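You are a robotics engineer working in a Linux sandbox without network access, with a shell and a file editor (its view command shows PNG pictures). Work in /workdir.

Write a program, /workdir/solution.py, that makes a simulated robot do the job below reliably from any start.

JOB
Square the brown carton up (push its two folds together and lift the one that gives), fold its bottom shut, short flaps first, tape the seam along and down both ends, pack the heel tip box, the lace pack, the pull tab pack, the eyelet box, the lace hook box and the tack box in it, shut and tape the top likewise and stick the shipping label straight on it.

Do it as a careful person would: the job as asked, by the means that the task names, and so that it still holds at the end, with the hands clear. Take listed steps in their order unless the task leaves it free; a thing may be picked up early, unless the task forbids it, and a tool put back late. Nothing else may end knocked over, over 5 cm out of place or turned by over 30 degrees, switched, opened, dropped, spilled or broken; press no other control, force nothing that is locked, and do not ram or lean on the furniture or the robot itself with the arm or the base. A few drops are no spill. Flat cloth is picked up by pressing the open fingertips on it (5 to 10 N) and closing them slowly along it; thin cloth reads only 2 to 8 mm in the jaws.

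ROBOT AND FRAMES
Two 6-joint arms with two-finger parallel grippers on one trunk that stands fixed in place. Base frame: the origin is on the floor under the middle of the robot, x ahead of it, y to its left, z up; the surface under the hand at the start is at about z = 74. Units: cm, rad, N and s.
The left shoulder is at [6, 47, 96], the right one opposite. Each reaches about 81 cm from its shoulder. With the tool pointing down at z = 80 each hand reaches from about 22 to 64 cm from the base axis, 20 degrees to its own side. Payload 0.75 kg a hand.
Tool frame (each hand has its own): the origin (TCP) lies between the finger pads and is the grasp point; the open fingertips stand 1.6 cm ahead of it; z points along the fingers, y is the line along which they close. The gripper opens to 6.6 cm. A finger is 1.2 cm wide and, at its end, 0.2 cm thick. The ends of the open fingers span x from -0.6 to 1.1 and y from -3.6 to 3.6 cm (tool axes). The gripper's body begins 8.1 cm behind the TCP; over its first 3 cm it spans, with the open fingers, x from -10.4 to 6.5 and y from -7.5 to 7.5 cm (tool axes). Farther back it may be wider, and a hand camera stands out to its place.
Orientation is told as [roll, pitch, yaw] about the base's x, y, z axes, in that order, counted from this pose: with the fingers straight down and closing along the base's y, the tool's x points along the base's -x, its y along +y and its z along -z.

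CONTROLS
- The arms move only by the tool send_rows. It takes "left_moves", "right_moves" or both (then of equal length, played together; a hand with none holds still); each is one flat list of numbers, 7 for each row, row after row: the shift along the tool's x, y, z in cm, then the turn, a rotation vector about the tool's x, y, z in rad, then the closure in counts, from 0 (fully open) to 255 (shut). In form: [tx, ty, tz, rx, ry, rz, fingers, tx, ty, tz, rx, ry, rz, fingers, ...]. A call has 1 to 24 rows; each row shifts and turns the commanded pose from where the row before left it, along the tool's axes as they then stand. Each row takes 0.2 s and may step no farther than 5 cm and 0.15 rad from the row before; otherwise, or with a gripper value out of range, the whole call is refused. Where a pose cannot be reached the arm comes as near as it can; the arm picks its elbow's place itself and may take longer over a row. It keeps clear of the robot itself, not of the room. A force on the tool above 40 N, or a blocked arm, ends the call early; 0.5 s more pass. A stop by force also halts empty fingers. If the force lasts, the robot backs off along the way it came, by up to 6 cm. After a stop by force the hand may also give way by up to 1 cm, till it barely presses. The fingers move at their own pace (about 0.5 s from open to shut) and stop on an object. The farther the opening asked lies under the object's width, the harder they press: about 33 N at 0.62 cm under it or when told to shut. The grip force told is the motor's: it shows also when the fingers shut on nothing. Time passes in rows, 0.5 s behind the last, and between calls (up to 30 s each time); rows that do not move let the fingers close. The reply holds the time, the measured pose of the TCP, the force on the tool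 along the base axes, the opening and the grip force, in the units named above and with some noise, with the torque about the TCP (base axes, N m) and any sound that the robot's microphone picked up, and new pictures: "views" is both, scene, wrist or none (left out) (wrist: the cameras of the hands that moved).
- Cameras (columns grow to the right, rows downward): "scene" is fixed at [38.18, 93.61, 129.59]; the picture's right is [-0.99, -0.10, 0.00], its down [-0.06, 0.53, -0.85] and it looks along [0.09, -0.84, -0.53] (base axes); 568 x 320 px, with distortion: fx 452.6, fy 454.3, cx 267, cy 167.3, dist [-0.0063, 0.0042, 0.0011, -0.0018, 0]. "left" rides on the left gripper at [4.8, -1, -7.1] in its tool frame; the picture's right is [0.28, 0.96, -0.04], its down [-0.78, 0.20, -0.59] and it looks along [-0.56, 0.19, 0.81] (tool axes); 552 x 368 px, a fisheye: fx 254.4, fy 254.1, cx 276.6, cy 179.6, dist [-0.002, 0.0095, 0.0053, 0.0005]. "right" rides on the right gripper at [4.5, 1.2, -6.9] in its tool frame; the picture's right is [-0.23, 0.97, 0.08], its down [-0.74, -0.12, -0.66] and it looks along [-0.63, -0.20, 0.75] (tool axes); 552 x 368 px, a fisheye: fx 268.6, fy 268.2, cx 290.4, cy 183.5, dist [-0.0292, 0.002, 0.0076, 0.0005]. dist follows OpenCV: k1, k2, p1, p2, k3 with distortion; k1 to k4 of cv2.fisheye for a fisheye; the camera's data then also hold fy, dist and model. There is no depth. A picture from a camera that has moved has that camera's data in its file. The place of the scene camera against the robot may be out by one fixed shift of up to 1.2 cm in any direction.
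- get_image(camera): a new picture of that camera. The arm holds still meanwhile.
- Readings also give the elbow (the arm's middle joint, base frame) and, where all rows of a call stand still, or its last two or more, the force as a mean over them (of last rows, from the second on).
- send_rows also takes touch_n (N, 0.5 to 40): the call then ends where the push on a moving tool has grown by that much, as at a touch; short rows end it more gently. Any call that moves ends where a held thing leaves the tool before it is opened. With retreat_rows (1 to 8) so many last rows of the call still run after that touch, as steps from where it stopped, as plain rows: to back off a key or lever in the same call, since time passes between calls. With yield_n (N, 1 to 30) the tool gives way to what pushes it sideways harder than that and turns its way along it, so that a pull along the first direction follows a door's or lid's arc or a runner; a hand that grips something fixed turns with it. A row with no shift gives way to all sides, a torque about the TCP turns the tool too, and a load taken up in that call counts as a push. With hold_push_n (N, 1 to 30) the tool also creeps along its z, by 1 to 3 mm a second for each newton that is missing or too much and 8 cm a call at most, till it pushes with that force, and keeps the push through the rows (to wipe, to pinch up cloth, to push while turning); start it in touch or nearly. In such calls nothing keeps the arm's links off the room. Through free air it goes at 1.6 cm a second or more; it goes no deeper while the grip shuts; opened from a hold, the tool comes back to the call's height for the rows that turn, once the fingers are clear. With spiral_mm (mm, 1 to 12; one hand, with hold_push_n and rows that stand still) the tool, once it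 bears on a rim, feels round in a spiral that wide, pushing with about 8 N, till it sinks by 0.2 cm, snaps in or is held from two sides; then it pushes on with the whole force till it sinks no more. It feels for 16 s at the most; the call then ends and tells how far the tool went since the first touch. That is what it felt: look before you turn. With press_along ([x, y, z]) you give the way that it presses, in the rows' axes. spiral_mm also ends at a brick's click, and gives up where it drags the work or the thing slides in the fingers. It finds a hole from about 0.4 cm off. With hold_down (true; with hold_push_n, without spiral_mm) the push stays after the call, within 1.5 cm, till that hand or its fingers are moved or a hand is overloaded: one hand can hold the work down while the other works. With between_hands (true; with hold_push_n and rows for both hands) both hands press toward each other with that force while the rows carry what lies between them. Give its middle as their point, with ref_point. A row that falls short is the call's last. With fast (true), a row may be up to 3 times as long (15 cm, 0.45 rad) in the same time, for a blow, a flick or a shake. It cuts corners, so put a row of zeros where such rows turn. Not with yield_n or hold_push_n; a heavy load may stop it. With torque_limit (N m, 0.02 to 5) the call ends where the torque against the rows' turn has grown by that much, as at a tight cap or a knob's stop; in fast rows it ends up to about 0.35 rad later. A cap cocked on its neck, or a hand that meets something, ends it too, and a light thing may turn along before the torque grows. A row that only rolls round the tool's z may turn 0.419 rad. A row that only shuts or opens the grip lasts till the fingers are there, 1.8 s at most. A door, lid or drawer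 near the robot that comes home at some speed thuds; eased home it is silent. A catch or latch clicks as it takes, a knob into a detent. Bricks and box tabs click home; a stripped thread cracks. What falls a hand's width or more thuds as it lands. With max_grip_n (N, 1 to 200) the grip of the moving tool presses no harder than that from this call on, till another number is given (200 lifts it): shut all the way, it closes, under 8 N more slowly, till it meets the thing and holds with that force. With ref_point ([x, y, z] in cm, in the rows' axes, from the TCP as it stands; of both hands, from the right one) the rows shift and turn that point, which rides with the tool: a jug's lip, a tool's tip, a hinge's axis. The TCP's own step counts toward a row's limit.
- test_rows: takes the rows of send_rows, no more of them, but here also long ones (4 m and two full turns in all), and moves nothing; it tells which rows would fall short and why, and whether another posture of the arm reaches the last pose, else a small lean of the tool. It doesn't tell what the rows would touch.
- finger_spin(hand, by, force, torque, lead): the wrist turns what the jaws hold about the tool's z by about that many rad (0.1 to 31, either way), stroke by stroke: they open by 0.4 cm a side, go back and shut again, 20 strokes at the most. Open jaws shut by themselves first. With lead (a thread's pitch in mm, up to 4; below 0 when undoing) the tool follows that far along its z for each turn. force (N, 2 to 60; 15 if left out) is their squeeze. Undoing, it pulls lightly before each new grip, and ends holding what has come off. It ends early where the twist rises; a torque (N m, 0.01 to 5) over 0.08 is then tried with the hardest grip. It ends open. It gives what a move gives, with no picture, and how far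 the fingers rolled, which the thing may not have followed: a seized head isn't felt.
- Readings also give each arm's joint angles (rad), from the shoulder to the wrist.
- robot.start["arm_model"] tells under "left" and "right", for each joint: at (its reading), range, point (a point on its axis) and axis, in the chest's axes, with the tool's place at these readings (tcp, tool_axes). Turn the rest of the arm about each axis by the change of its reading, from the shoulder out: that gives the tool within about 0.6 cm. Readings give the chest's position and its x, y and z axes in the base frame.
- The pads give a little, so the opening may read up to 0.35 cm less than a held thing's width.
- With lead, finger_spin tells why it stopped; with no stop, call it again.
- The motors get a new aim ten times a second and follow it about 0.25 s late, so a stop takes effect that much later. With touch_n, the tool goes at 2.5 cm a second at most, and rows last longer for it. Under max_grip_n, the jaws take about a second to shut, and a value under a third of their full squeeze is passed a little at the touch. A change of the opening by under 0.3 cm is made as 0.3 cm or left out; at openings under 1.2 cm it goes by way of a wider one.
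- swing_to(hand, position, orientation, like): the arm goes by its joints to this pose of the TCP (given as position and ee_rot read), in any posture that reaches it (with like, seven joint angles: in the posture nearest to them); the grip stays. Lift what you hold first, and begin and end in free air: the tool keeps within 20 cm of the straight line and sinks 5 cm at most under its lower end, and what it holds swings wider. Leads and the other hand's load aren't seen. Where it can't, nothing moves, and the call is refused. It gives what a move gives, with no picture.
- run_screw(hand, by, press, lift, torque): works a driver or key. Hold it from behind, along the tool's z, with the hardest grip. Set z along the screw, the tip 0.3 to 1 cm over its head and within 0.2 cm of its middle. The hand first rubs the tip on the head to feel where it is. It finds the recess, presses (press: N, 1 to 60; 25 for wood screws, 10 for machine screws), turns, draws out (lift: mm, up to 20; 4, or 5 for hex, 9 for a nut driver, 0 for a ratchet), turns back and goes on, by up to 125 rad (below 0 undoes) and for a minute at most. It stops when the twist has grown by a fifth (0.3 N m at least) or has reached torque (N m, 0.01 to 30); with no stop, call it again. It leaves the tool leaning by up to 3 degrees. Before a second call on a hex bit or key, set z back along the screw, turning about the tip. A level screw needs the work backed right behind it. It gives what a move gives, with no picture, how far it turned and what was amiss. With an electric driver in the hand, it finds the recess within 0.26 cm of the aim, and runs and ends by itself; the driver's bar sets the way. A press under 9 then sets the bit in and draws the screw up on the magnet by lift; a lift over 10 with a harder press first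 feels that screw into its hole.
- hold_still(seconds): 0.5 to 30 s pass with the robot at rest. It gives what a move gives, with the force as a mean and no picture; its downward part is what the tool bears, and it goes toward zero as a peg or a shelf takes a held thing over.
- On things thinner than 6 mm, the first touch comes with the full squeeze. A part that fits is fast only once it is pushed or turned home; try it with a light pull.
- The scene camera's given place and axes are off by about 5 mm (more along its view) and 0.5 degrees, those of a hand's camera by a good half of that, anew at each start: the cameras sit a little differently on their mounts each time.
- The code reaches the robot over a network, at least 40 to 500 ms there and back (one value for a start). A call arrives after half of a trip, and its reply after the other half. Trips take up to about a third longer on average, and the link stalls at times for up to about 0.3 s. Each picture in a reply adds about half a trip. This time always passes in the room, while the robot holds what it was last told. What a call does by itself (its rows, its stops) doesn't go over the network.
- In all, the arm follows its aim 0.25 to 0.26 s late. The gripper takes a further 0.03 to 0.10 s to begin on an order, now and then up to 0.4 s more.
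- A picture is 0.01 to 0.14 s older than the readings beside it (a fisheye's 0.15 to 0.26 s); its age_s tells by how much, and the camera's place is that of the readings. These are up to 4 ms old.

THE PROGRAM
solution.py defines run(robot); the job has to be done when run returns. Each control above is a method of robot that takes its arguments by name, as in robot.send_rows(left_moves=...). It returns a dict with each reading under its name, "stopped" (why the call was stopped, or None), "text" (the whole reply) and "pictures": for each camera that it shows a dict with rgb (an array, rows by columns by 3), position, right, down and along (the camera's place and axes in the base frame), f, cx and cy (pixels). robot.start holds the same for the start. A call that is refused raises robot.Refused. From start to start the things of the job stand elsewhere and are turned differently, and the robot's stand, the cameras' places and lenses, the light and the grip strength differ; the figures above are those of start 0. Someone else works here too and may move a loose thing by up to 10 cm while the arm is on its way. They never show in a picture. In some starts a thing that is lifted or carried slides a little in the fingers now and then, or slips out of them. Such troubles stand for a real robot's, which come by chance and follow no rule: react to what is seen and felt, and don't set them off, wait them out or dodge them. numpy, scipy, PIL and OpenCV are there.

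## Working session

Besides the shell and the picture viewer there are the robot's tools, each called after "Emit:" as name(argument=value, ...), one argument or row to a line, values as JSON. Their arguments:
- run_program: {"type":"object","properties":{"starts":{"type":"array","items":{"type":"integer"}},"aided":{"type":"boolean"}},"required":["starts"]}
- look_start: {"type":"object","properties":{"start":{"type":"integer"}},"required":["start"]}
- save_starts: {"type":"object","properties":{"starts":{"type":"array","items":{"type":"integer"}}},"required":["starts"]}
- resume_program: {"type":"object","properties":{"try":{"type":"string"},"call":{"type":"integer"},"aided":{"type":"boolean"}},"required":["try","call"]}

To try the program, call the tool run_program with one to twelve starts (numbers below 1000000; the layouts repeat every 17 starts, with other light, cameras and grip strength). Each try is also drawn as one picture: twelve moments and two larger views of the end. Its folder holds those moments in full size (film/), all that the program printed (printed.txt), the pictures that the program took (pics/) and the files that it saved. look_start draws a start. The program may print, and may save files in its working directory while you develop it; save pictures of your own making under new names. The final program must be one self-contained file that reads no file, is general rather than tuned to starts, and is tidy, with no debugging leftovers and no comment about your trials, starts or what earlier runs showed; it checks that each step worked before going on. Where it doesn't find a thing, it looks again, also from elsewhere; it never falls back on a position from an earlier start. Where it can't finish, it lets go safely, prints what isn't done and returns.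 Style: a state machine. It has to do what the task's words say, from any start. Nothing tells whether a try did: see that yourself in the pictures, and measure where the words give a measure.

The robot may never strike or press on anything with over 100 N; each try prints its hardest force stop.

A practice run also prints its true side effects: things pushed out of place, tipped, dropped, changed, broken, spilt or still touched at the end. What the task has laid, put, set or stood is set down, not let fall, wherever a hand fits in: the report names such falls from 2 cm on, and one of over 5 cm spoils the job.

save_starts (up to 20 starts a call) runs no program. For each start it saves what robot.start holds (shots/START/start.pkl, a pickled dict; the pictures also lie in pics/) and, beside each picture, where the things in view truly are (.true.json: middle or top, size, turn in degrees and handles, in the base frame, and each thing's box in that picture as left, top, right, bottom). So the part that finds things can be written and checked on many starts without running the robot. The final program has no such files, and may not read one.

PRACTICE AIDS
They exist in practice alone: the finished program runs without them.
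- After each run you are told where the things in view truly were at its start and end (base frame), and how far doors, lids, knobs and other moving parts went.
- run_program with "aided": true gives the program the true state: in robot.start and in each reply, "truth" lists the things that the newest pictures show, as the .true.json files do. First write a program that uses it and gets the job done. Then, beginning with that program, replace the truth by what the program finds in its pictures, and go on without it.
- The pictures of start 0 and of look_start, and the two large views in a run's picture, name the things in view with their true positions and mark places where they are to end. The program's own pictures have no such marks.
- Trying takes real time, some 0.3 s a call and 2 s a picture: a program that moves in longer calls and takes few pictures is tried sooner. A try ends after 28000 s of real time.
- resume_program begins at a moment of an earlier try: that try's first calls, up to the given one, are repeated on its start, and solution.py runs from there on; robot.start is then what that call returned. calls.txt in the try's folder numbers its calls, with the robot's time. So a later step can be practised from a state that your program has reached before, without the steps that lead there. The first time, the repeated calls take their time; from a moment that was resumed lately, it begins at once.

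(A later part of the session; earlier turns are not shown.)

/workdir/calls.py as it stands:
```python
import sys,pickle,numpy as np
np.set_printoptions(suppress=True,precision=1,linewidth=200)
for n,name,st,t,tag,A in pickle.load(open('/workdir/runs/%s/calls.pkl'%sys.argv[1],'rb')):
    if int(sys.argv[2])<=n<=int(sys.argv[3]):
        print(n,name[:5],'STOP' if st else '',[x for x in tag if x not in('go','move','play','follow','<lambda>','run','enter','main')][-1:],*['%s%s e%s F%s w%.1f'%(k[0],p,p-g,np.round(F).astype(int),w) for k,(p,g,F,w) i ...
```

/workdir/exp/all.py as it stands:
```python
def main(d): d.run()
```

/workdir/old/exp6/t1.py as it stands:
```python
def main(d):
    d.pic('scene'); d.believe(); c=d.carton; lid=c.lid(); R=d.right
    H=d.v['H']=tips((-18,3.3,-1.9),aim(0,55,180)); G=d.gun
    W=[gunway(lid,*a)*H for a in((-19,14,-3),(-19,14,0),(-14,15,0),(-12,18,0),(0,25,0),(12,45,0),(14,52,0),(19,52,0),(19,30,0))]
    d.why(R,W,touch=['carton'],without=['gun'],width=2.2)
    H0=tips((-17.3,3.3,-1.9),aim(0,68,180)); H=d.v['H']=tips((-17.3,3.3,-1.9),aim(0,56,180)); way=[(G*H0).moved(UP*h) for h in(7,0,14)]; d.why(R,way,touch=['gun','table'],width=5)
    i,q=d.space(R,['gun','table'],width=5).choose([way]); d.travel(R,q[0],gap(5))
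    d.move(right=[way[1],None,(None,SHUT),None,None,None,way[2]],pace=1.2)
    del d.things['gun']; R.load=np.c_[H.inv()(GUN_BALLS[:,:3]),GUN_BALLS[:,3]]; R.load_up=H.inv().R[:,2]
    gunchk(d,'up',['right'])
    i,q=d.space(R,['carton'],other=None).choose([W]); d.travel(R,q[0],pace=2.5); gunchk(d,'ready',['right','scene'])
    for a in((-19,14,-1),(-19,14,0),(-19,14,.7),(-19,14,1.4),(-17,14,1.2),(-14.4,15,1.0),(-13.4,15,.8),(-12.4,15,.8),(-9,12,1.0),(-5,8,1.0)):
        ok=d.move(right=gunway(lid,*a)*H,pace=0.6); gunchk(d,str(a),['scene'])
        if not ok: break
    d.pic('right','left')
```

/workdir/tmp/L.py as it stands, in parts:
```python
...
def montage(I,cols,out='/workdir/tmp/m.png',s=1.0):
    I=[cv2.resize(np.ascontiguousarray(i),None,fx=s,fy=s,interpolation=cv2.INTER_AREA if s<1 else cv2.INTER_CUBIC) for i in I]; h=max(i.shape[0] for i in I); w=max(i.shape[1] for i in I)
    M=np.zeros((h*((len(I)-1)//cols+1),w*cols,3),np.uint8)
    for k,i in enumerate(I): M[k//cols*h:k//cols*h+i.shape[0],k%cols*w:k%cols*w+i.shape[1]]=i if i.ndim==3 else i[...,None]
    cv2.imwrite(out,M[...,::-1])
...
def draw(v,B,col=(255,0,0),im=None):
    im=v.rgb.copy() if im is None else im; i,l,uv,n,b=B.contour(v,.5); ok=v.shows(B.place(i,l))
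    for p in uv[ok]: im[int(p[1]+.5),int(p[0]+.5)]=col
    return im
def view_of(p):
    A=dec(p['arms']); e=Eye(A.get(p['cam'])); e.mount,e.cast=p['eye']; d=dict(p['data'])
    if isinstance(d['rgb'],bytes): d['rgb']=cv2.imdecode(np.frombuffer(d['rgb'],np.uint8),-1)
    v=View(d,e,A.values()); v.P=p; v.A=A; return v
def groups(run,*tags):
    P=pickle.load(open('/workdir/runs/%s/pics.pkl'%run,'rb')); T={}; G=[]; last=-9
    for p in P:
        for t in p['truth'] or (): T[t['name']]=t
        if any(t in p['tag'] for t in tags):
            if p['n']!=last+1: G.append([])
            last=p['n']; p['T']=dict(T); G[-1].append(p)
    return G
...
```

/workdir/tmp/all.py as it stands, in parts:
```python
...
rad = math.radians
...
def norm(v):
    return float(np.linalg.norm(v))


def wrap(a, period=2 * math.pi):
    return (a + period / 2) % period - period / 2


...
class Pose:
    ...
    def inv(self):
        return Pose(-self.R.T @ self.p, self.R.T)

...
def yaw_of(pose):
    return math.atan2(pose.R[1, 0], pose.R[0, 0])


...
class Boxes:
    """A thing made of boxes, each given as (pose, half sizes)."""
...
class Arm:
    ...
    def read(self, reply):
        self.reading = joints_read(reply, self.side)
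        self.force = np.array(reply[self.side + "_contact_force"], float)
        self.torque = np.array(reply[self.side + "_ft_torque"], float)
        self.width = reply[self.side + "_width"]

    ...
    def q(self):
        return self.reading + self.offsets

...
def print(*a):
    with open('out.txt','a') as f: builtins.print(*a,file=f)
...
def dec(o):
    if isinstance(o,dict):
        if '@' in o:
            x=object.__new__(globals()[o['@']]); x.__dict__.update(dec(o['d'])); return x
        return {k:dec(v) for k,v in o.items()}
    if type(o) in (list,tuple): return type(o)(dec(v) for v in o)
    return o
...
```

```bash
cd /workdir && sed -n '/== tape/,$p' runs/083_start12/out.txt | cut -c1-200 | head -50; python3 calls.py 083_start12 156 164 r 2>&1 | tail -12
```

```text
== tape #145 t346 real594 cpu59
   search tape gun 0.9242424242424242 [ 60.   -38.12  77.46]
   #147 begin take_gun cost 0.8 choice 30 ['r']
   confirm tape gun 0.8045112781954887 [ 0.02  0.18 -0.28] -0.0011756411733861993
   #153 begin see_grasp cost 0.1 choice 11 ['r']
   grasp [ 41.47 -17.18  -1.81  -0.16  -0.03   0.01] 0.8043478260869565
       TRUE gun [-0.15  0.12  0.17] [-0.08 -0.08  0.27]
   #160 begin run_tape cost 0.9 choice 0.4270161187616429 ['l', 'r']
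   TXT 162 heard: thud
   TXT 162 stopped in row 21 (right hand): the held thing left the tool
!! #163 tape stopped in row 21 (right hand): the held thing left the tool; the commanded pose [('tape', 2067), ('run_tape', 1735), ('begin', 2222), ('begin', 1117), ('travel', 1177), ('arrives', 1160)
   #163 at l tip[ 40.7   5.5 116.8] e[ 0.07 -0.05 -0.16] F[-2.  2. -2.] w6.6
   #163 at r tip[ 59.2 -17.  105.2] e[-0.01  0.03  0.01] F[-7. -2. -7.] w0.0
   carton share 0.94
       meant (43.0 -9.6 88.2) yaw -31.4 up -1.00 corner 88.0 [51 87 51 88]
       seen  (37.8 -6.7 88.2) yaw -34.4 up -1.00 corner 88.1 [51 88 52 87]
== tape #171 t406 real681 cpu63
   search tape gun 0.1590909090909091 [ 62.72 -20.88  77.45]
   search tape gun 0.21739130434782608 [ 62.85 -21.49  77.44]
   search tape gun 0.21904761904761905 [ 62.97 -22.68  77.43]
   search tape gun 0.21904761904761905 [ 62.97 -22.68  77.43]
!! #181 tape the tape gun is not to be found [('tape', 2065), ('take_gun', 1646), ('search', 1245)]
   #181 at l tip[ 35.6   3.5 111.2] e[-0.33  0.2   0.89] F[ 6. -4.  4.] w6.6
   #181 at r tip[ 46.1 -46.1 100.3] e[ 0.02  0.04 -0.02] F[18.  3.  4.] w6.57
   carton share 0.91
       seen  (37.9 -6.7 88.2) yaw -34.3 up -1.00 corner 88.1 [51 87 51 88]
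== tape #189 t431 real714 cpu67
   search tape gun 0.11764705882352941 [ 62.99 -22.44  77.46]
   search tape gun 0.11764705882352941 [ 62.99 -22.44  77.46]
   search tape gun 0.11016949152542373 [ 63.08 -22.39  77.43]
   search tape gun 0.11016949152542373 [ 63.08 -22.39  77.43]
!! #199 tape the tape gun is not to be found [('tape', 2065), ('take_gun', 1646), ('search', 1245)]
   #199 at l tip[ 30.6   6.3 110.7] e[-0.15  0.15  0.38] F[ 12. -12.   7.] w6.6
   #199 at r tip[ 46.5 -47.4 100.7] e[ 0.08 -0.13 -0.  ] F[18.  1.  4.] w6.57
   carton share 0.92
       seen  (37.9 -6.8 88.2) yaw -34.3 up -1.00 corner 88.1 [51 87 51 89]
== tape #207 t457 real786 cpu72
   site 2 0.7260135960645644
   shift to [ 42. -10. -35.]
   #207 begin shift cost 0.2 choice 6 ['l', 'r']
   confirm carton 0.8225806451612904 52
   carton share 0.90
       seen  (42.2 -10.1 88.2) yaw -33.7 up -1.00 corner 87.2 [50 86 51 89]
   search tape gun 0.2857142857142857 [ 68.36 -16.24  77.4 ]
   search tape gun 0.12234042553191489 [ 69.54 -35.05  77.41]
   search tape gun 0.2430939226519337 [ 54.92 -15.82  77.4 ]
   search tape gun 0.24344569288389514 [ 53.16 -17.13  77.39]
!! #228 tape the tape gun is not to be found [('tape', 2065), ('take_gun', 1646), ('search', 1245)]
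   #228 at l tip[ 28.9   4.2 106.5] e[-0.26  0.07 -0.02] F[-4.  8. -5.] w6.6
   #228 at r tip[ 46.  -48.5 100.7] e[-0.    0.06 -0.15] F[18. -2.  5.] w6.57
156 send_  ['arrives'] r[ 41.5  -7.  104.5] e[ 0.   0.2 -0.2] F[-13 -11  -8] w2.2
157 send_  ['arrives'] r[ 41.5  -7.  104.5] e[ 0.   0.2 -0.2] F[-14 -10  -8] w2.2
159 send_  ['arrives'] r[ 41.5  -6.9 104.5] e[-0.   0.2 -0.1] F[-10  -8  -5] w2.2
161 send_  ['arrives'] r[ 67.8 -32.5 108.6] e[ 0.   0.1 -0.1] F[30  2  2] w2.2
162 send_ STOP ['arrives'] r[ 59.2 -17.  105.2] e[-0.   0.3 -0. ] F[8 4 5] w0.0
163 swing  ['arrives'] r[ 59.2 -17.  105.2] e[-0.  0.  0.] F[-7 -2 -7] w0.0
164 send_  ['let_go'] r[ 59.2 -17.  105.2] e[-0.  0.  0.] F[-7 -2 -7] w0.0
```

View /workdir/runs/083_start12/film.png

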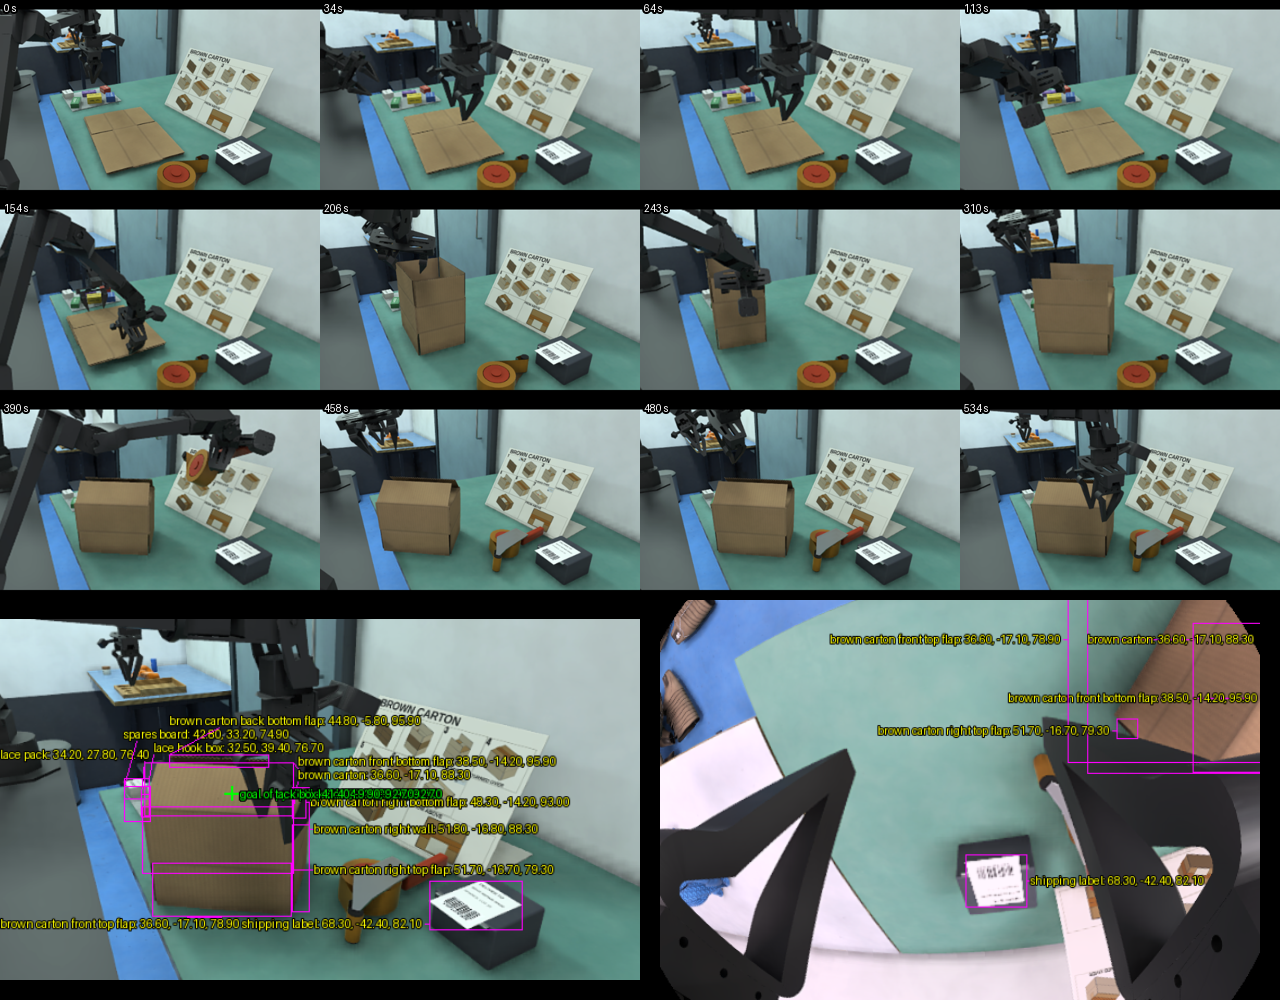

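```bash
cd /workdir && for s in 13 14 1; do echo "## $s"; grep -E "inside|^!!|   pack " runs/083_start$s/out.txt | sed -E 's/ z\[.*\] x/ x/; s/([0-9]\.[0-9]{2})[0-9]+/\1/g; s/ +/ /g; s/\[\(.*//' | cut -c1-110; done; echo; for s in 16 9; do sed -n '/== stick_label/,$p' runs/083_start$s/out.txt | sed -E 's/([0-9]\.[0-9]{3})[0-9]+/\1/g; s/ +/ /g' | cut -c1-120 | grep -vE "carton share|confirm carton"; done
```

```text
## 13
 pack heel tip box (-27, 0, 0) -20 0.56 0.37
 inside heel tip box 0.50 [7.05 4.89 0.05] x[-0. 1. 0.] 7.91
 pack lace pack (0, 0, 0) -24 3.76 0.72
 inside lace pack 0.78 [ 7.12 -3.92 -0.01] x[-1. -0.07 0. ] 7.15
 pack pull tab pack (-27, 180, -16) -24 6.12 0.27
 inside pull tab pack 0.82 [-7.38 3.46 0.01] x[-0.99 -0.11 0. ] -7.66
 pack eyelet box (-18, 180, 0) -20 0.24 0.29
 inside eyelet box 0.85 [-8.49 -3.75 -0.03] x[-1. -0.02 0. ] -8.42
 pack lace hook box (18, 0, 0) 16 0.19 0.34
!! #360 pack the hand has missed the lace hook box 
 inside lace hook box 0.49 [-7.66 -2.8 0.04] x[-1. -0. 0.] -0.03
 pack tack box (9, 180, -8) 8 2.36 0.14
 inside tack box 0.81 [-0.49 -3.78 0.06] x[-1. 0.05 0. ] -1.32
## 14
!! #220 tape the tape does not run along the seam and down both ends 
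!! #299 tape the tape does not run along the seam and down both ends 
 pack heel tip box (-27, 180, -8) -20 2.03 0.55
 inside heel tip box 0.44 [ 6.29 2.81 -0.02] x[-0.01 1. 0. ] 7.96
 pack lace pack (27, 0, 16) 32 4.25 0.36
 inside lace pack 0.52 [ 7.41 -3.52 0.01] x[-0.99 -0.13 0. ] 7.21
!! #464 pack the hands have no room to work 
 inside pull tab pack 0.0 [ 7.31 -2.67 0. ] x[-0.98 -0.17 0. ] -7.71
 inside pull tab pack 0.0 [ 9.34 -7.34 0. ] x[-1. -0.07 0. ] -7.71
!! #480 pack the hands have no room to work 
 inside pull tab pack 0.0 [ 7.3 -2.87 0. ] x[-0.98 -0.17 0. ] -7.71
 inside pull tab pack 0.0 [ 7.13 -2.05 0. ] x[-0.98 -0.17 0. ] -7.71
!! #496 pack the hands have no room to work 
 inside pull tab pack 0.0 [ 7.29 -3.27 0. ] x[-0.98 -0.17 0. ] -7.71
 inside pull tab pack 0.0 [ 6.68 -3.26 0. ] x[-0.99 -0.17 0. ] -7.71
 pack eyelet box (-36, 0, 0) -20 0.75 1.55
 inside eyelet box 0.85 [-8.03 -4.01 -0.05] x[-1. -0.06 0. ] -8.46
 pack lace hook box (9, 0, 0) 8 0.11 0.10
!! #536 pack the lace hook box is no longer where it was 
 inside lace hook box 0.12 [-9.5 -2.31 0. ] x[-0.94 -0.35 0. ] -0.59
 inside lace hook box 0.43 [-7.14 -3.93 -0.04] x[-0.03 1. 0. ] -0.59
 pack tack box (18, 180, -8) 16 1.95 0.21
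 inside tack box 0.84 [-0.96 -4.37 -0.05] x[-1. 0.08 0. ] -0.93
 pack pull tab pack (-45, 24, 8) -24 6.95 0.21
!! #585 pack the hand has missed the pull tab pack 
 inside pull tab pack 0.04 [-8.15 -3.34 0.01] x[-1. -0.05 0. ] -7.71
 inside pull tab pack 0.0 [-8.51 -2.9 0. ] x[-0.98 -0.17 0. ] -7.71
 pack pull tab pack (-45, 0, 8) -28 1.51 0.33
 inside pull tab pack 0.68 [-6.4 3.69 -0.05] x[-0.99 0.11 0. ] -7.71
## 1
 pack heel tip box (-18, 0, 0) -20 0.22 0.26
!! #266 pack the hand has missed the heel tip box 
 inside heel tip box 0.0 [-9.19 16.29 0. ] x[0.21 0.98 0. ] 7.90
 inside heel tip box 0.0 [ 7.1 -7.03 0. ] x[-1. -0. 0.] 7.90
 pack heel tip box (-9, 0, 0) -20 0.54 0.31
 inside heel tip box 0.78 [7.65 3.51 0.17] x[-1. -0.01 0. ] 7.90
 pack lace pack (-18, 0, 0) -20 0.11 0.20
 inside lace pack 0.87 [ 6.77 -4.34 -0.17] x[-1. 0.02 0. ] 7.13
 pack pull tab pack (-9, 0, -8) -16 1.89 0.45
!! #320 pack the pull tab pack is no longer where it was 
 inside pull tab pack 0.0 [ 7.78 -5.73 0. ] x[-0.95 0.31 0. ] -7.64
 inside pull tab pack 0.0 [ 6.3 -5.01 0. ] x[-1. -0. 0.] -7.64
 pack pull tab pack (-9, 0, -8) -16 2.11 0.44
!! #338 pack the pull tab pack is no longer where it was 
 inside pull tab pack 0.0 [ 7.62 -5.51 0. ] x[-0.95 0.31 0. ] -7.64
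 inside pull tab pack 0.0 [16.58 10.82 0. ] x[-0.5 -0.87 0. ] -7.64
 pack pull tab pack (0, 0, 0) -16 1.68 0.43
 inside pull tab pack 0.82 [-7.36 3.62 -0.15] x[-1. -0.08 0. ] -7.64
 pack eyelet box (-18, 180, 0) -20 0.14 0.32
 inside eyelet box 0.85 [-8.23 -3.83 0.12] x[-1. -0.02 0. ] -8.41
 pack lace hook box (9, 180, 0) 8 0.10 0.10
!! #391 pack the hand has missed the lace hook box 
 inside lace hook box 0.11 [-15.15 -3.82 -0. ] x[-0.42 0.91 0. ] 0.26
 inside lace hook box 0.05 [ 6.76 -3.7 -0.02] x[-0.95 0.31 0. ] 0.26
 pack lace hook box (9, 180, 0) 8 0.07 0.14
 inside lace hook box 0.64 [0.1 3.49 0.04] x[-1. -0. 0.] 0.26
 pack tack box (0, 180, 0) 0 0.05 0.07
 inside tack box 0.82 [-1.31 -4.15 0.12] x[-1. 0.02 0. ] -1.36
!! #506 shut_long_flaps stopped in row 4 (right hand): the force on the tool passed its limit at 40 N (t 

== stick_label #442 t1029 real1567 cpu126
 site 1 -0.320
 search shipping label 0.905 [ 73.18 -36.2 80.91]
 #444 begin take_label cost 4.6 choice 23 ['r']
 confirm shipping label 0.883 [-0.31 0.55 -0.05] 0.007
 left behind 0.0
 #458 begin lay_label cost 4.4 choice 0 ['l', 'r']
 pressed [(12, np.float64(1.3))]
 seen (41.3 -3.8 78.9) yaw -30.9 up 1.00 corner 89.2 [90 90 90 90]
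 search label on the carton 0.903 [38.75 -6.88 83.89]
 label [ 0.64 3.94 -0.28] z[-0. 0. 1.] x[-0.99 0.1 0. ]
 #479 begin press_label cost 0.0 choice 7 ['r']
 pressed [(18, np.float64(0.9))]
 pressed [(18, np.float64(0.8))]
 pressed [(18, np.float64(0.7))]
 seen (41.3 -4.0 78.9) yaw -30.7 up 1.00 corner 89.2 [90 90 90 90]
 search label on the carton 0.903 [38.64 -6.82 83.86]
 label [ 0.83 3.83 -0.31] z[-0. 0. 1.] x[-0.99 0.11 0. ]
== finish #496 t1115 real1683 cpu128
END #499 t1125 real1689
== stick_label #510 t1264 real1914 cpu185
 site 1 -0.619
 search shipping label 0.903 [ 63.97 -44.88 82.47]
 #512 begin take_label cost 1.8 choice 9 ['r']
 confirm shipping label 0.876 [-0.09 0.28 0.1 ] 0.006
 left behind 0.110
 #527 begin lay_label cost 0.3 choice 0 ['l', 'r']
 pressed [(15, np.float64(1.3))]
 seen (40.6 -3.8 80.4) yaw -29.9 up 1.00 corner 89.0 [90 90 89 90]
 search label on the carton 0.903 [38.39 -7.27 85.36]
 label [ 0.19 4.11 -0.28] z[-0. 0. 1.] x[-1. 0. 0.]
 #547 begin press_label cost 0.0 choice 15 ['r']
 pressed [(18, np.float64(0.5))]
 pressed [(18, np.float64(0.7))]
 pressed [(21, np.float64(0.9))]
 seen (40.6 -3.8 80.4) yaw -29.8 up 1.00 corner 88.9 [90 90 89 90]
 search label on the carton 0.903 [38.37 -7.27 85.35]
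 label [ 0.22 4.13 -0.29] z[-0. 0. 1.] x[-1. 0. 0.]
== finish #565 t1357 real2050 cpu187
END #566 t1361 real2052
```

```bash
cd /workdir && cat src/e_see.py | sed -n '1,310p' | awk '/^def find_flat_carton|^def calibrate|^def find_table_top|^def find_leaflet|^def find_board/{skip=1; print; next} /^def |^class |^[A-Z]/{skip=0} !skip'; sed -n 20,60p tmp/L.py; cat tmp/t1.py
```

```text
# Tints: red and blue against green, and how far they may stray in strength and in hue.
CARDBOARD, PAPER, GREY = (0.16, -0.28, 0.17, 0.11), (0.01, -0.02, 0.16, 0.12), (-0.02, -0.03, 0.13, 0.1)
RED, TAPE = (0.72, -0.09, 0.36, 0.2), (0.33, -0.57, 0.22, 0.14)
ITEMS = {"heel tip box": ((7.08, 5.06, 3.54), (0.04, -0.68, 0.36, 0.13)), "lace pack": ((8.59, 4.03, 2.52), (-0.46, -0.32, 0.32, 0.12)),
         "pull tab pack": ((7.58, 4.03, 2.23), (0.2, 0.43, 0.3, 0.14)), "eyelet box": ((6.08, 4.56, 3.03), (-0.4, 0.36, 0.36, 0.16)),
         "lace hook box": ((5.56, 4.56, 3.03), PAPER), "tack box": ((5.56, 4.05, 2.83), RED)}


class Eye:
    """What is known of one camera beyond its data: how it truly sits, and its colour cast."""

    def __init__(self, arm=None):
        self.arm = arm
        self.mount = np.zeros(6)
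        self.cast = np.zeros(2, np.float32)


class View(Camera):
    """A picture as the program uses it: with the posture it was taken in and what of the robot is in it."""
    COARSE = 4

    def __init__(self, data, eye, arms):
        super().__init__(data)
        self.eye, self.given = eye, self.pose
        if eye.arm:
            self.reading = eye.arm.reading
            self.given = eye.arm.link.frames(self.reading)[2].inv() * self.pose
        self.place()
        self.colour = cv2.GaussianBlur(self.rgb.astype(np.float32), (0, 0), 0.7)
        self.cover = self.robot_depth(arms)

    def place(self):
        arm, mount = self.eye.arm, self.eye.mount
        self.pose = Pose(self.given.p + mount[:3], turn(mount[3:]) @ self.given.R)
        if arm:
            self.pose = arm.link.frames(self.reading + arm.offsets)[2] * self.pose

    def robot_depth(self, arms):
        """How far the camera sees, on a coarse grid, before it meets the robot or the rim of its lens."""
        grid = np.mgrid[:self.h:self.COARSE, :self.w:self.COARSE][::-1].transpose(1, 2, 0)
        rays = self.rays(grid.reshape(-1, 2))
        depth = np.minimum(Boxes(FRAME).depths(self.pose.p, rays).min(0), 999)
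        for arm in arms:
            middles, radii = arm.balls(arm.q, loaded=False)
            away = np.linalg.norm(middles - self.pose.p, axis=1)
            along = rays @ (middles - self.pose.p).T
            hit = (along > 0) & (away ** 2 - along ** 2 < (radii + 0.008 * away) ** 2) & (away > radii + 1.5)
            depth = np.minimum(depth, np.where(hit, along - radii, 999).min(1))
        depth = depth.reshape(grid.shape[:2]) * (cv2.blur(self.colour.max(2), (9, 9))[::self.COARSE, ::self.COARSE] > 9)
        return cv2.erode(depth.astype(np.float32), np.ones((3, 3)))

    def hide(self, boxes):
        """Leave out what lies behind a thing."""
        grid = np.mgrid[:self.h:self.COARSE, :self.w:self.COARSE][::-1].reshape(2, -1).T
        self.cover = np.minimum(self.cover, boxes.depths(self.pose.p, self.rays(grid)).min(0).reshape(self.cover.shape) + 1.5)

    def shows(self, points, pixels=None):
        """Which of the points are in the picture and not behind the robot."""
        pixels = self.project(points) if pixels is None else pixels
        cell = np.clip((pixels / self.COARSE + 0.5).astype(int), 0, np.subtract(self.cover.shape[::-1], 1))
        line = points - self.pose.p
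        away = np.linalg.norm(line, axis=-1)
        inside = (pixels > 1).all(-1) & (pixels < (self.w - 2, self.h - 2)).all(-1) & (line @ self.pose.R[:, 2] > 0.3 * away)
        return inside & (self.cover[cell[..., 1], cell[..., 0]] > away)

    def hues(self, colours):
        """Red and blue against green, as logarithms, without the camera's cast."""
        logs = np.log(colours + 0.1 * colours.max(-1, keepdims=True) + 3)
        return logs[..., ::2] - logs[..., 1:2] - self.eye.cast

    def likeness(self, colours, tint):
        """How much each colour is like a tint, from 0 to 1."""
        red, blue, along, across = tint
        way = unit((red, blue))
        off = (self.hues(colours) - (red, blue)) @ np.array([way / along, way[::-1] * (1, -1) / across]).T
        like = 1 / (1 + (off ** 2).sum(-1) ** 2)
        return like * np.clip(colours.max(-1) / 60 - 2.9, 0, 1) if tint is PAPER else like

    def edges(self, pixels, normals, outline, reach, tint):
        """Across each contour point, how far out the thing ends in the picture, and how plainly."""
        steps = np.arange(-reach - 3, reach + 3.1, 0.5)
        line = sample(self.colour, pixels[:, None] + normals[:, None] * steps[:, None])
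        like = self.likeness(line, tint)
        change = np.linalg.norm(line[:, 8:-4] - line[:, 4:-8], axis=2) / (np.linalg.norm(line[:, 6:-6], axis=2) + 30)
        inner, outer = like[:, :-12], like[:, 12:]
        plain = np.sqrt(change) * inner * (1 - 0.8 * outer * outline[:, None] * (reach > 5 and tint is not GREY))
        at = (plain * (1 - 0.3 * (steps[6:-6] / reach) ** 2)).argmax(1)
        each = np.arange(len(at))
        near = line[each[:, None], at[:, None] + np.arange(13)]
        slope = np.maximum((np.diff(near, axis=1) * (near[:, -1:] - near[:, :1])).sum(2), 0) ** 2
        return steps[at + 6] + slope @ np.arange(-2.75, 3, 0.5) / (slope.sum(1) + 1e-9), plain[each, at]


class Fit:
    """Adjusts numbers until the contours of the boxes that they describe lie on the edges in the pictures."""
    PLAIN = 0.16

    def __init__(self, views, shape, start, spread, tint, spacing=0.8, slip=1.5):
        self.views, self.shape, self.tint, self.spacing, self.slip = views, shape, tint, spacing, slip
        self.start, self.spread = np.array(start, float), np.array(spread, float)
        self.x = self.start.copy()
        self.shifts = np.zeros((len(views), 2))

    def marks(self, boxes, reach):
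        """For each picture the contour points, their normals, the edge pixels found for them and how plain those are."""
        for view, shift in zip(self.views, self.shifts):
            index, local, pixels, normals, behind = boxes.contour(view, self.spacing)
            seen = view.shows(boxes.place(index, local), pixels) & (behind > (1.5 if reach < 6 else 99))
            index, local, pixels, normals = index[seen], local[seen], pixels[seen] + shift, normals[seen]
            out, plain = view.edges(pixels, normals, np.isinf(behind[seen]), reach, self.tint) if seen.any() else np.zeros((2, 0))
            yield index, local / boxes.half[index], normals, pixels + normals * out[:, None], plain

    def misses(self, x, marks):
        boxes = self.shape(x)
        return np.concatenate([((view.project(boxes.place(index, share * boxes.half[index])) - found) * normals).sum(1)
                               for view, (index, share, normals, found, _) in zip(self.views, marks)])

    def support(self, flap):
        """How well the pictures bear out the contours, and the fluted free edge of one box that is a flap."""
        boxes = self.shape(self.x)
        marks = list(self.marks(boxes, 3))
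        plain = np.concatenate([mark[4] for mark in marks])
        total = (np.minimum(plain / self.PLAIN / 2, 1) / (1 + (self.misses(self.x, marks) / 2) ** 4) - 0.75).sum()
        rim = boxes.parts[flap][0](boxes.half[flap] * np.linspace((-0.9, 0, 1), (0.9, 0, 1), 16))
        for view, shift in zip(self.views, self.shifts):
            pixels, sight = view.project(rim), rim - view.pose.p
            seen = view.shows(rim, pixels) & (boxes.depths(view.pose.p, unit(sight)).min(0) > np.linalg.norm(sight, axis=1) - 0.8)
            across = unit(pixels[-1] - pixels[0])[::-1] * (1, -1)
            line = sample(view.colour, (pixels + shift)[:, None] + across * np.arange(-3, 4)[:, None])
            contrast = np.linalg.norm(np.ptp(line, axis=1), axis=1) / (np.linalg.norm(line.mean(1), axis=1) + 30)
            total += (np.minimum(contrast * view.likeness(line, self.tint).max(1) / 0.15, 2) - 1)[seen].sum()
        return total

    def run(self, *reaches):
        n = len(self.x)
        for reach in reaches:
            marks = list(self.marks(self.shape(self.x), reach))
            miss = self.misses(self.x, marks)
            plain = np.concatenate([mark[4] for mark in marks]) > self.PLAIN
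            slopes = np.array([(self.misses(self.x + nudge, marks) - miss) * 100 for nudge in np.diag(self.spread) / 100]).T
            slopes = np.hstack([slopes, block_diag(*(mark[2] * self.slip for mark in marks))])
            was = np.r_[(self.x - self.start) / self.spread, 0 * self.shifts.ravel()]
            step, scale = np.r_[np.zeros(n), self.shifts.ravel() / self.slip], max(0.6, reach / 5)
            for _ in range(8):
                weighted = slopes.T * (plain / (scale ** 2 + (miss + slopes @ step) ** 2) / 4)
                step = np.linalg.solve(weighted @ slopes + np.eye(len(step)), -weighted @ miss - was)
            self.x = self.x + step[:n] * self.spread
            self.shifts = step[n:].reshape(-1, 2) * self.slip
            self.left = miss + slopes @ step
            self.points = len(miss)
            self.share = (plain & (np.abs(self.left) < 1.5)).sum() / (self.points + 10)
        self.shape(self.x)
        return self


def plan_grid(middle, span, cell, yaw=0.0):
    """A square grid of level points round a middle, its rows along the yaw."""
    steps = np.arange(-round(span / cell), round(span / cell) + 1) * cell
    return Pose(middle, rz(yaw))(np.stack([*np.meshgrid(steps, steps), np.zeros((len(steps),) * 2)], -1))


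def plan_view(views, grid, tint):
    """How much each point of a grid has a tint, as a mean over the pictures in which the nearer ones count more."""
    total, weight = 0, 0.02
    for view in views:
        pixels = view.project(grid)
        share = view.shows(grid, pixels) * (40 / np.linalg.norm(grid - view.pose.p, axis=-1)) ** 2
        total, weight = total + share * view.likeness(sample(view.colour, pixels), tint), weight + share
    return (total / weight).astype(np.float32)


def oblong(half, middle=(0, 0)):
    return lambda xy: (np.abs(xy - middle[:2]) - half[:2]).max(-1)


def matches(grid, yaws, size, *layers, count=1):
    """The best unlike poses, with scores, in which shapes are filled and their rims are not; a layer is (plan, shape, rim)."""
    cell = norm(grid[0, 1] - grid[0, 0])
    yaws = np.radians(yaws)
    scores = np.zeros((len(yaws), *grid.shape[:2]), np.float32)
    for score, yaw in zip(scores, yaws):
        for plan, shape, rim in layers:
            out = shape(plan_grid((0, 0, 0), size, cell, -yaw)[..., :2])
            inside = np.clip(0.5 - out / cell, 0, 1)
            around = np.clip(0.5 - (out - rim) / cell, 0, 1) - inside
            score += cv2.filter2D(plan, -1, np.float32(inside / inside.sum() - around / around.sum()), borderType=cv2.BORDER_REPLICATE)
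    found = []
    for _ in range(count):
        k, i, j = np.unravel_index(scores.argmax(), scores.shape)
        found.append((scores[k, i, j], Pose(grid[i, j], rz(yaws[k]))))
        alike = np.abs(wrap(yaws - yaws[k], len(yaws) * (yaws[1] - yaws[0]))) < 0.8
        scores[alike[:, None, None] & (np.linalg.norm(grid - grid[i, j], axis=2) < size / 2)] = -9
    return found


def locate(views, parts, tint, guesses, doubt, reaches=(12, 6, 3, 3), spacing=0.4):
    """The best fit of a level thing from scored guesses, with doubts in x, y, z, yaw and scale: how sure, pose, scale."""
    found = []
    for score, guess in guesses:
        place = lambda x: Pose(guess.p + x[:3], rz(x[3]) @ guess.R)
        shape = lambda x: Boxes((place(x) * Pose(part.p * x[4], part.R), np.multiply(half, x[4])) for part, half in parts)
        fit = Fit(views, shape, (0, 0, 0, 0, 1), doubt, tint, spacing, 0.8).run(*reaches)
        found.append((fit.share + score / 2 - abs(fit.x[4] - 1), fit.share, place(fit.x), fit.x[4]))
    return max(found, key=lambda entry: entry[0])[1:]


def filled(plan, cells):
    return cv2.morphologyEx(plan, cv2.MORPH_CLOSE, np.ones((cells, cells)))


def find_flat_carton(views, table):
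def edge_tint(name):
    """The tint of an item in the shade too."""
    return GREY if ITEMS[name][1] is PAPER else ITEMS[name][1]


def find_item(views, name, half, near, span, tint=None):
    """An item of these half sizes, on the level of a place and within a span of it; its pose is that of its lower face."""
    grid = plan_grid(near + UP * 2 * half[2], span + 5, 0.2)
    plan = plan_view(views, grid, tint or ITEMS[name][1])
    face, words = (filled(plan, 5), oblong(half), 0.8), (1.5 * (filled(plan, 5) - plan), oblong(half * (0.75, 0.6, 1)), 0.8)
    guesses = [(score, pose.moved(-2 * half * UP)) for score, pose in matches(grid, range(0, 180, 6), 6, face, words, count=4)]
    return locate(views, [(Pose(half * UP), half)], edge_tint(name), guesses, (0.5, 0.5, 0.3, 0.1, 0.03))


def find_gun(views, near, span):
    grid = plan_grid(near + UP * 5, span + 12, 0.4)
    handle = oblong(GUN_RED[0][1], GUN_RED[0][0].p - ROLL_AXLE)
    shape = lambda xy: np.minimum(np.linalg.norm(xy, axis=-1) - HUB, handle(xy))
    guesses = matches(grid, range(0, 360, 6), 21, (plan_view(views, grid, RED), shape, 1.5), count=2)
    return locate(views, GUN_RED, RED, [(score, pose * Pose(-ROLL_AXLE - UP * 2.1)) for score, pose in guesses], (1, 1, 0.3, 0.1, 0.001))


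def find_label(views, near, span):
    grid = plan_grid(near, span + 8, 0.3)
    guesses = matches(grid, range(-90, 90, 6), 9, (filled(plan_view(views, grid, PAPER), 7), oblong(LABEL), 1.2), count=3)
    return locate(views, [(Pose(), LABEL)], PAPER, guesses, (1, 1, 0.3, 0.1, 0.005))


def find_leaflet(views, table, table_tint):
def find_board(views, table):
def find_table_top(views, carton, table):
def calibrate(views, eyes, guess):
def fit_carton(views, expected, taped, shift=(0, 0, 0)):
    """The fit of a carton that is about as expected, and that carton; taped are the ends that are known to be shut."""
    def carton(x):
        seen = Carton(expected.pose, x[3], expected.folds).at(*x[:3])
        seen.upper_folds()[:] = x[4:]
        return seen

    loose = expected.stands() and expected.upper_end() not in taped
    spread = [4, 4, 0.3, 0.02 if taped or expected.is_flat() else 0.25] + [0.3 if loose else 0.02] * 4
    start = np.r_[expected.site() + shift, expected.corner, expected.upper_folds()]
    fit = Fit(views, lambda x: carton(x).boxes(), start, spread, CARDBOARD, 0.8, 1.0).run(50, 35, 20, 10, 6)
    folds = np.radians(np.arange(-32, 108, 4))
    for i, flap in enumerate(expected.upper_parts() if loose else (), 4):
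        support = []
        for fit.x[i] in folds:
            support.append(fit.support(flap) - min(((fit.x[i] - start[i]) / 0.2) ** 2, 6))
        fit.x[i] = fit.start[i] = folds[np.argmax(support)]
    return fit.run(5, 3, 3), carton(fit.x)
    eyes={k:Eye(arms.get(k)) for k in ('left','right','scene')}; V=[]
    for p in P:
        A=dec(p['arms'])
        for k,a in arms.items(): a.reading,a.width,a.load=A[k].reading,A[k].width,A[k].load
        v=View(p['data'],eyes[p['cam']],arms.values()); v.name=p['cam']; v.A=A.get(p['cam']); v.P=p; V.append(v)
    return V,T,eyes,arms
def calibrated(k):
    V,T,eyes,arms=load_views(survey_dir(k)); x,cast=pickle.load(open('/workdir/tmp/cal.pkl','rb'))[k]
    for i,n in enumerate(('left','right','scene')): eyes[n].mount=x[4+6*i:10+6*i]; eyes[n].cast=cast[n]
    for i,n in enumerate(SIDES): arms[n].offsets=x[22+6*i:28+6*i]
    for v in V:
        v.place(); A=dec(v.P['arms'])
        for n,a in arms.items(): a.reading,a.width=A[n].reading,A[n].width
        v.cover=v.robot_depth(arms.values())
    return V,T,eyes,arms,x
def draw(v,B,col=(255,0,0),im=None):
    im=v.rgb.copy() if im is None else im; i,l,uv,n,b=B.contour(v,.5); ok=v.shows(B.place(i,l))
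    for p in uv[ok]: im[int(p[1]+.5),int(p[0]+.5)]=col
    return im
def view_of(p):
    A=dec(p['arms']); e=Eye(A.get(p['cam'])); e.mount,e.cast=p['eye']; d=dict(p['data'])
    if isinstance(d['rgb'],bytes): d['rgb']=cv2.imdecode(np.frombuffer(d['rgb'],np.uint8),-1)
    v=View(d,e,A.values()); v.P=p; v.A=A; return v
def groups(run,*tags):
    P=pickle.load(open('/workdir/runs/%s/pics.pkl'%run,'rb')); T={}; G=[]; last=-9
    for p in P:
        for t in p['truth'] or (): T[t['name']]=t
        if any(t in p['tag'] for t in tags):
            if p['n']!=last+1: G.append([])
            last=p['n']; p['T']=dict(T); G[-1].append(p)
    return G
def truth_of(g):
    return true_carton({t['name']:t for p in g for t in p['truth'] or ()},g[-1]['T'],g[-1]['off'],dec(g[-1]['carton']))
import sys; sys.path.insert(0,'/workdir/tmp')
from L import *
ims=[]
for run in ('077_start103','077_start109','077_start107'):
    P=pickle.load(open('/workdir/runs/%s/pics.pkl'%run,'rb'))
    for p in P:
        if 'tape_seen' in p['tag']:
            ims.append(cv2.imdecode(np.frombuffer(p['data']['rgb'],np.uint8),1)[40:320,70:480,::-1])
cv2.imwrite('/workdir/tmp/m.png',np.vstack([np.hstack(ims[i:i+4]) for i in range(0,12,4)]))
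```

```bash
cd /workdir && cat > tmp/i1.py <<'E'
import sys; sys.path.insert(0,'/workdir/tmp')
from L import *
# belief at confirm vs truth
ims=[]
for d in sorted(glob.glob('/workdir/runs/083*')):
    run=d.split('/')[-1]; log=open(d+'/out.txt').read()
    names=re.findall(r'   confirm ((?:heel|lace|pull|eye|tack)[a-z ]+) ([\d.]+) (\[.*\]) (\S+)',log)
    G=[g for g in groups(run,'confirm') if 'pack_item' in g[0]['tag']]
    for g,(name,sure,dp,dy) in zip(G,names):
        p=g[0]; (item,half),=dec(p['things'])[name]; t=p['T'][name]; fresh=any(q['name']==name for q in p['truth'])
        e=item.inv()(t['centre']+p['off']); ey=math.degrees(wrap(rad(t['yaw'])-yaw_of(item),math.pi))
        if norm(e[:2])>0.5 or abs(ey)>4 or float(sure)<0.35 or '!! #%d'%p['n'] in log or any('!! #%d pack the hand'%(p['n']+i) in log for i in range(9)):
            print(run[9:],p['n'],name,'err',e,round(ey),fresh,'conf',sure[:4],dp,'!! #%d'%p['n'] in log, 2*half,np.round(t['size'],2))
            v=view_of(p); ims.append(draw(v,Boxes([(item,half)]))[60:330,100:460])
montage(ims[:16],4,s=0.9)
E
python3 tmp/i1.py | sed -E 's/ +/ /g'
```

```text
1 257 heel tip box err [-0.26 -0.61 -0.93] 0 True conf 0.57 [-0.11 -0.22 0.04] False [7.19 3.6 5.14] [7.6 5.4 3.8]
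1 320 pull tab pack err [ 0.03 0.14 -0.15] 0 True conf 0.82 [ 0.04 0.18 -0.84] True [7.7 4.09 2.27] [7.3 3.9 2.1]
1 338 pull tab pack err [0.05 0.19 0.04] 0 True conf 0.75 [ 0.01 0.28 -0.67] True [7.7 4.09 2.27] [7.3 3.9 2.1]
1 389 lace hook box err [-0. 2.37 -2.29] -10 True conf 0.35 [-0.46 0.19 0.01] False [4.63 3.08 5.65] [5.9 4.9 3.2]
11 254 lace pack err [-0.44 0. -0.27] 1 True conf 0.84 [-1.13 -0.25 0.44] True [8.22 3.86 2.41] [9.1 4.3 2.7]
11 288 pull tab pack err [-0.5 0.01 -0.26] 1 True conf 0.42 [-0.26 -0.12 0.2 ] False [7.25 3.86 2.13] [8. 4.3 2.4]
11 306 eyelet box err [0.54 0.12 0.11] 1 True conf 0.81 [ 0.05 -0.11 -0.24] False [5.82 4.36 2.9 ] [5.8 4.3 2.9]
13 355 lace hook box err [ 0.01 0.64 -0.89] -1 True conf 0.37 [ 0.06 0.03 -0.19] False [5.62 3.06 4.61] [5.7 4.7 3.1]
14 426 heel tip box err [ 0.31 -0.44 -0.26] -1 True conf 0.88 [-0.08 0.02 0.01] False [7.06 5.05 3.53] [7.1 5. 3.5]
14 516 eyelet box err [-0.56 0.31 -0.23] 0 True conf 0.83 [-0.16 0.01 -0.02] False [6.06 4.55 3.02] [6.1 4.5 3. ]
14 536 lace hook box err [ 4.1 -2.24 -0.34] 67 True conf 0.34 [-0.71 -0.38 -0. ] True [5.55 4.55 3.02] [5.6 4.5 3. ]
14 580 pull tab pack err [-0.56 -0.33 -0.5 ] -1 True conf 0.84 [0.09 0.05 0.15] False [7.56 4.02 2.22] [7.8 4.1 2.3]
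14 603 pull tab pack err [-0.59 0.01 -0.54] -1 True conf 0.86 [0.02 0.01 0.07] False [7.56 2.22 4.02] [7.8 4.1 2.3]
15 294 pull tab pack err [-0.09 0.04 -0.08] 0 True conf 0.84 [-0.08 0.1 -0.75] True [7.23 3.84 2.13] [7. 3.7 2. ]
8 277 lace pack err [-3.52 1.36 -0.28] 0 True conf 0.20 [ 0.02 -0.18 0. ] True [9.01 4.23 2.64] [9.1 4.3 2.7]
9 288 pull tab pack err [4.07 7.44 0.31] -2 True conf 0.0 [0. 0. 0.] True [7.75 4.12 2.28] [7.4 3.9 2.2]
9 306 pull tab pack err [-0.1 -0.8 0.39] 0 True conf 0.87 [ 0.39 -0.5 -0.48] True [7.75 4.12 2.28] [7.4 3.9 2.2]
```

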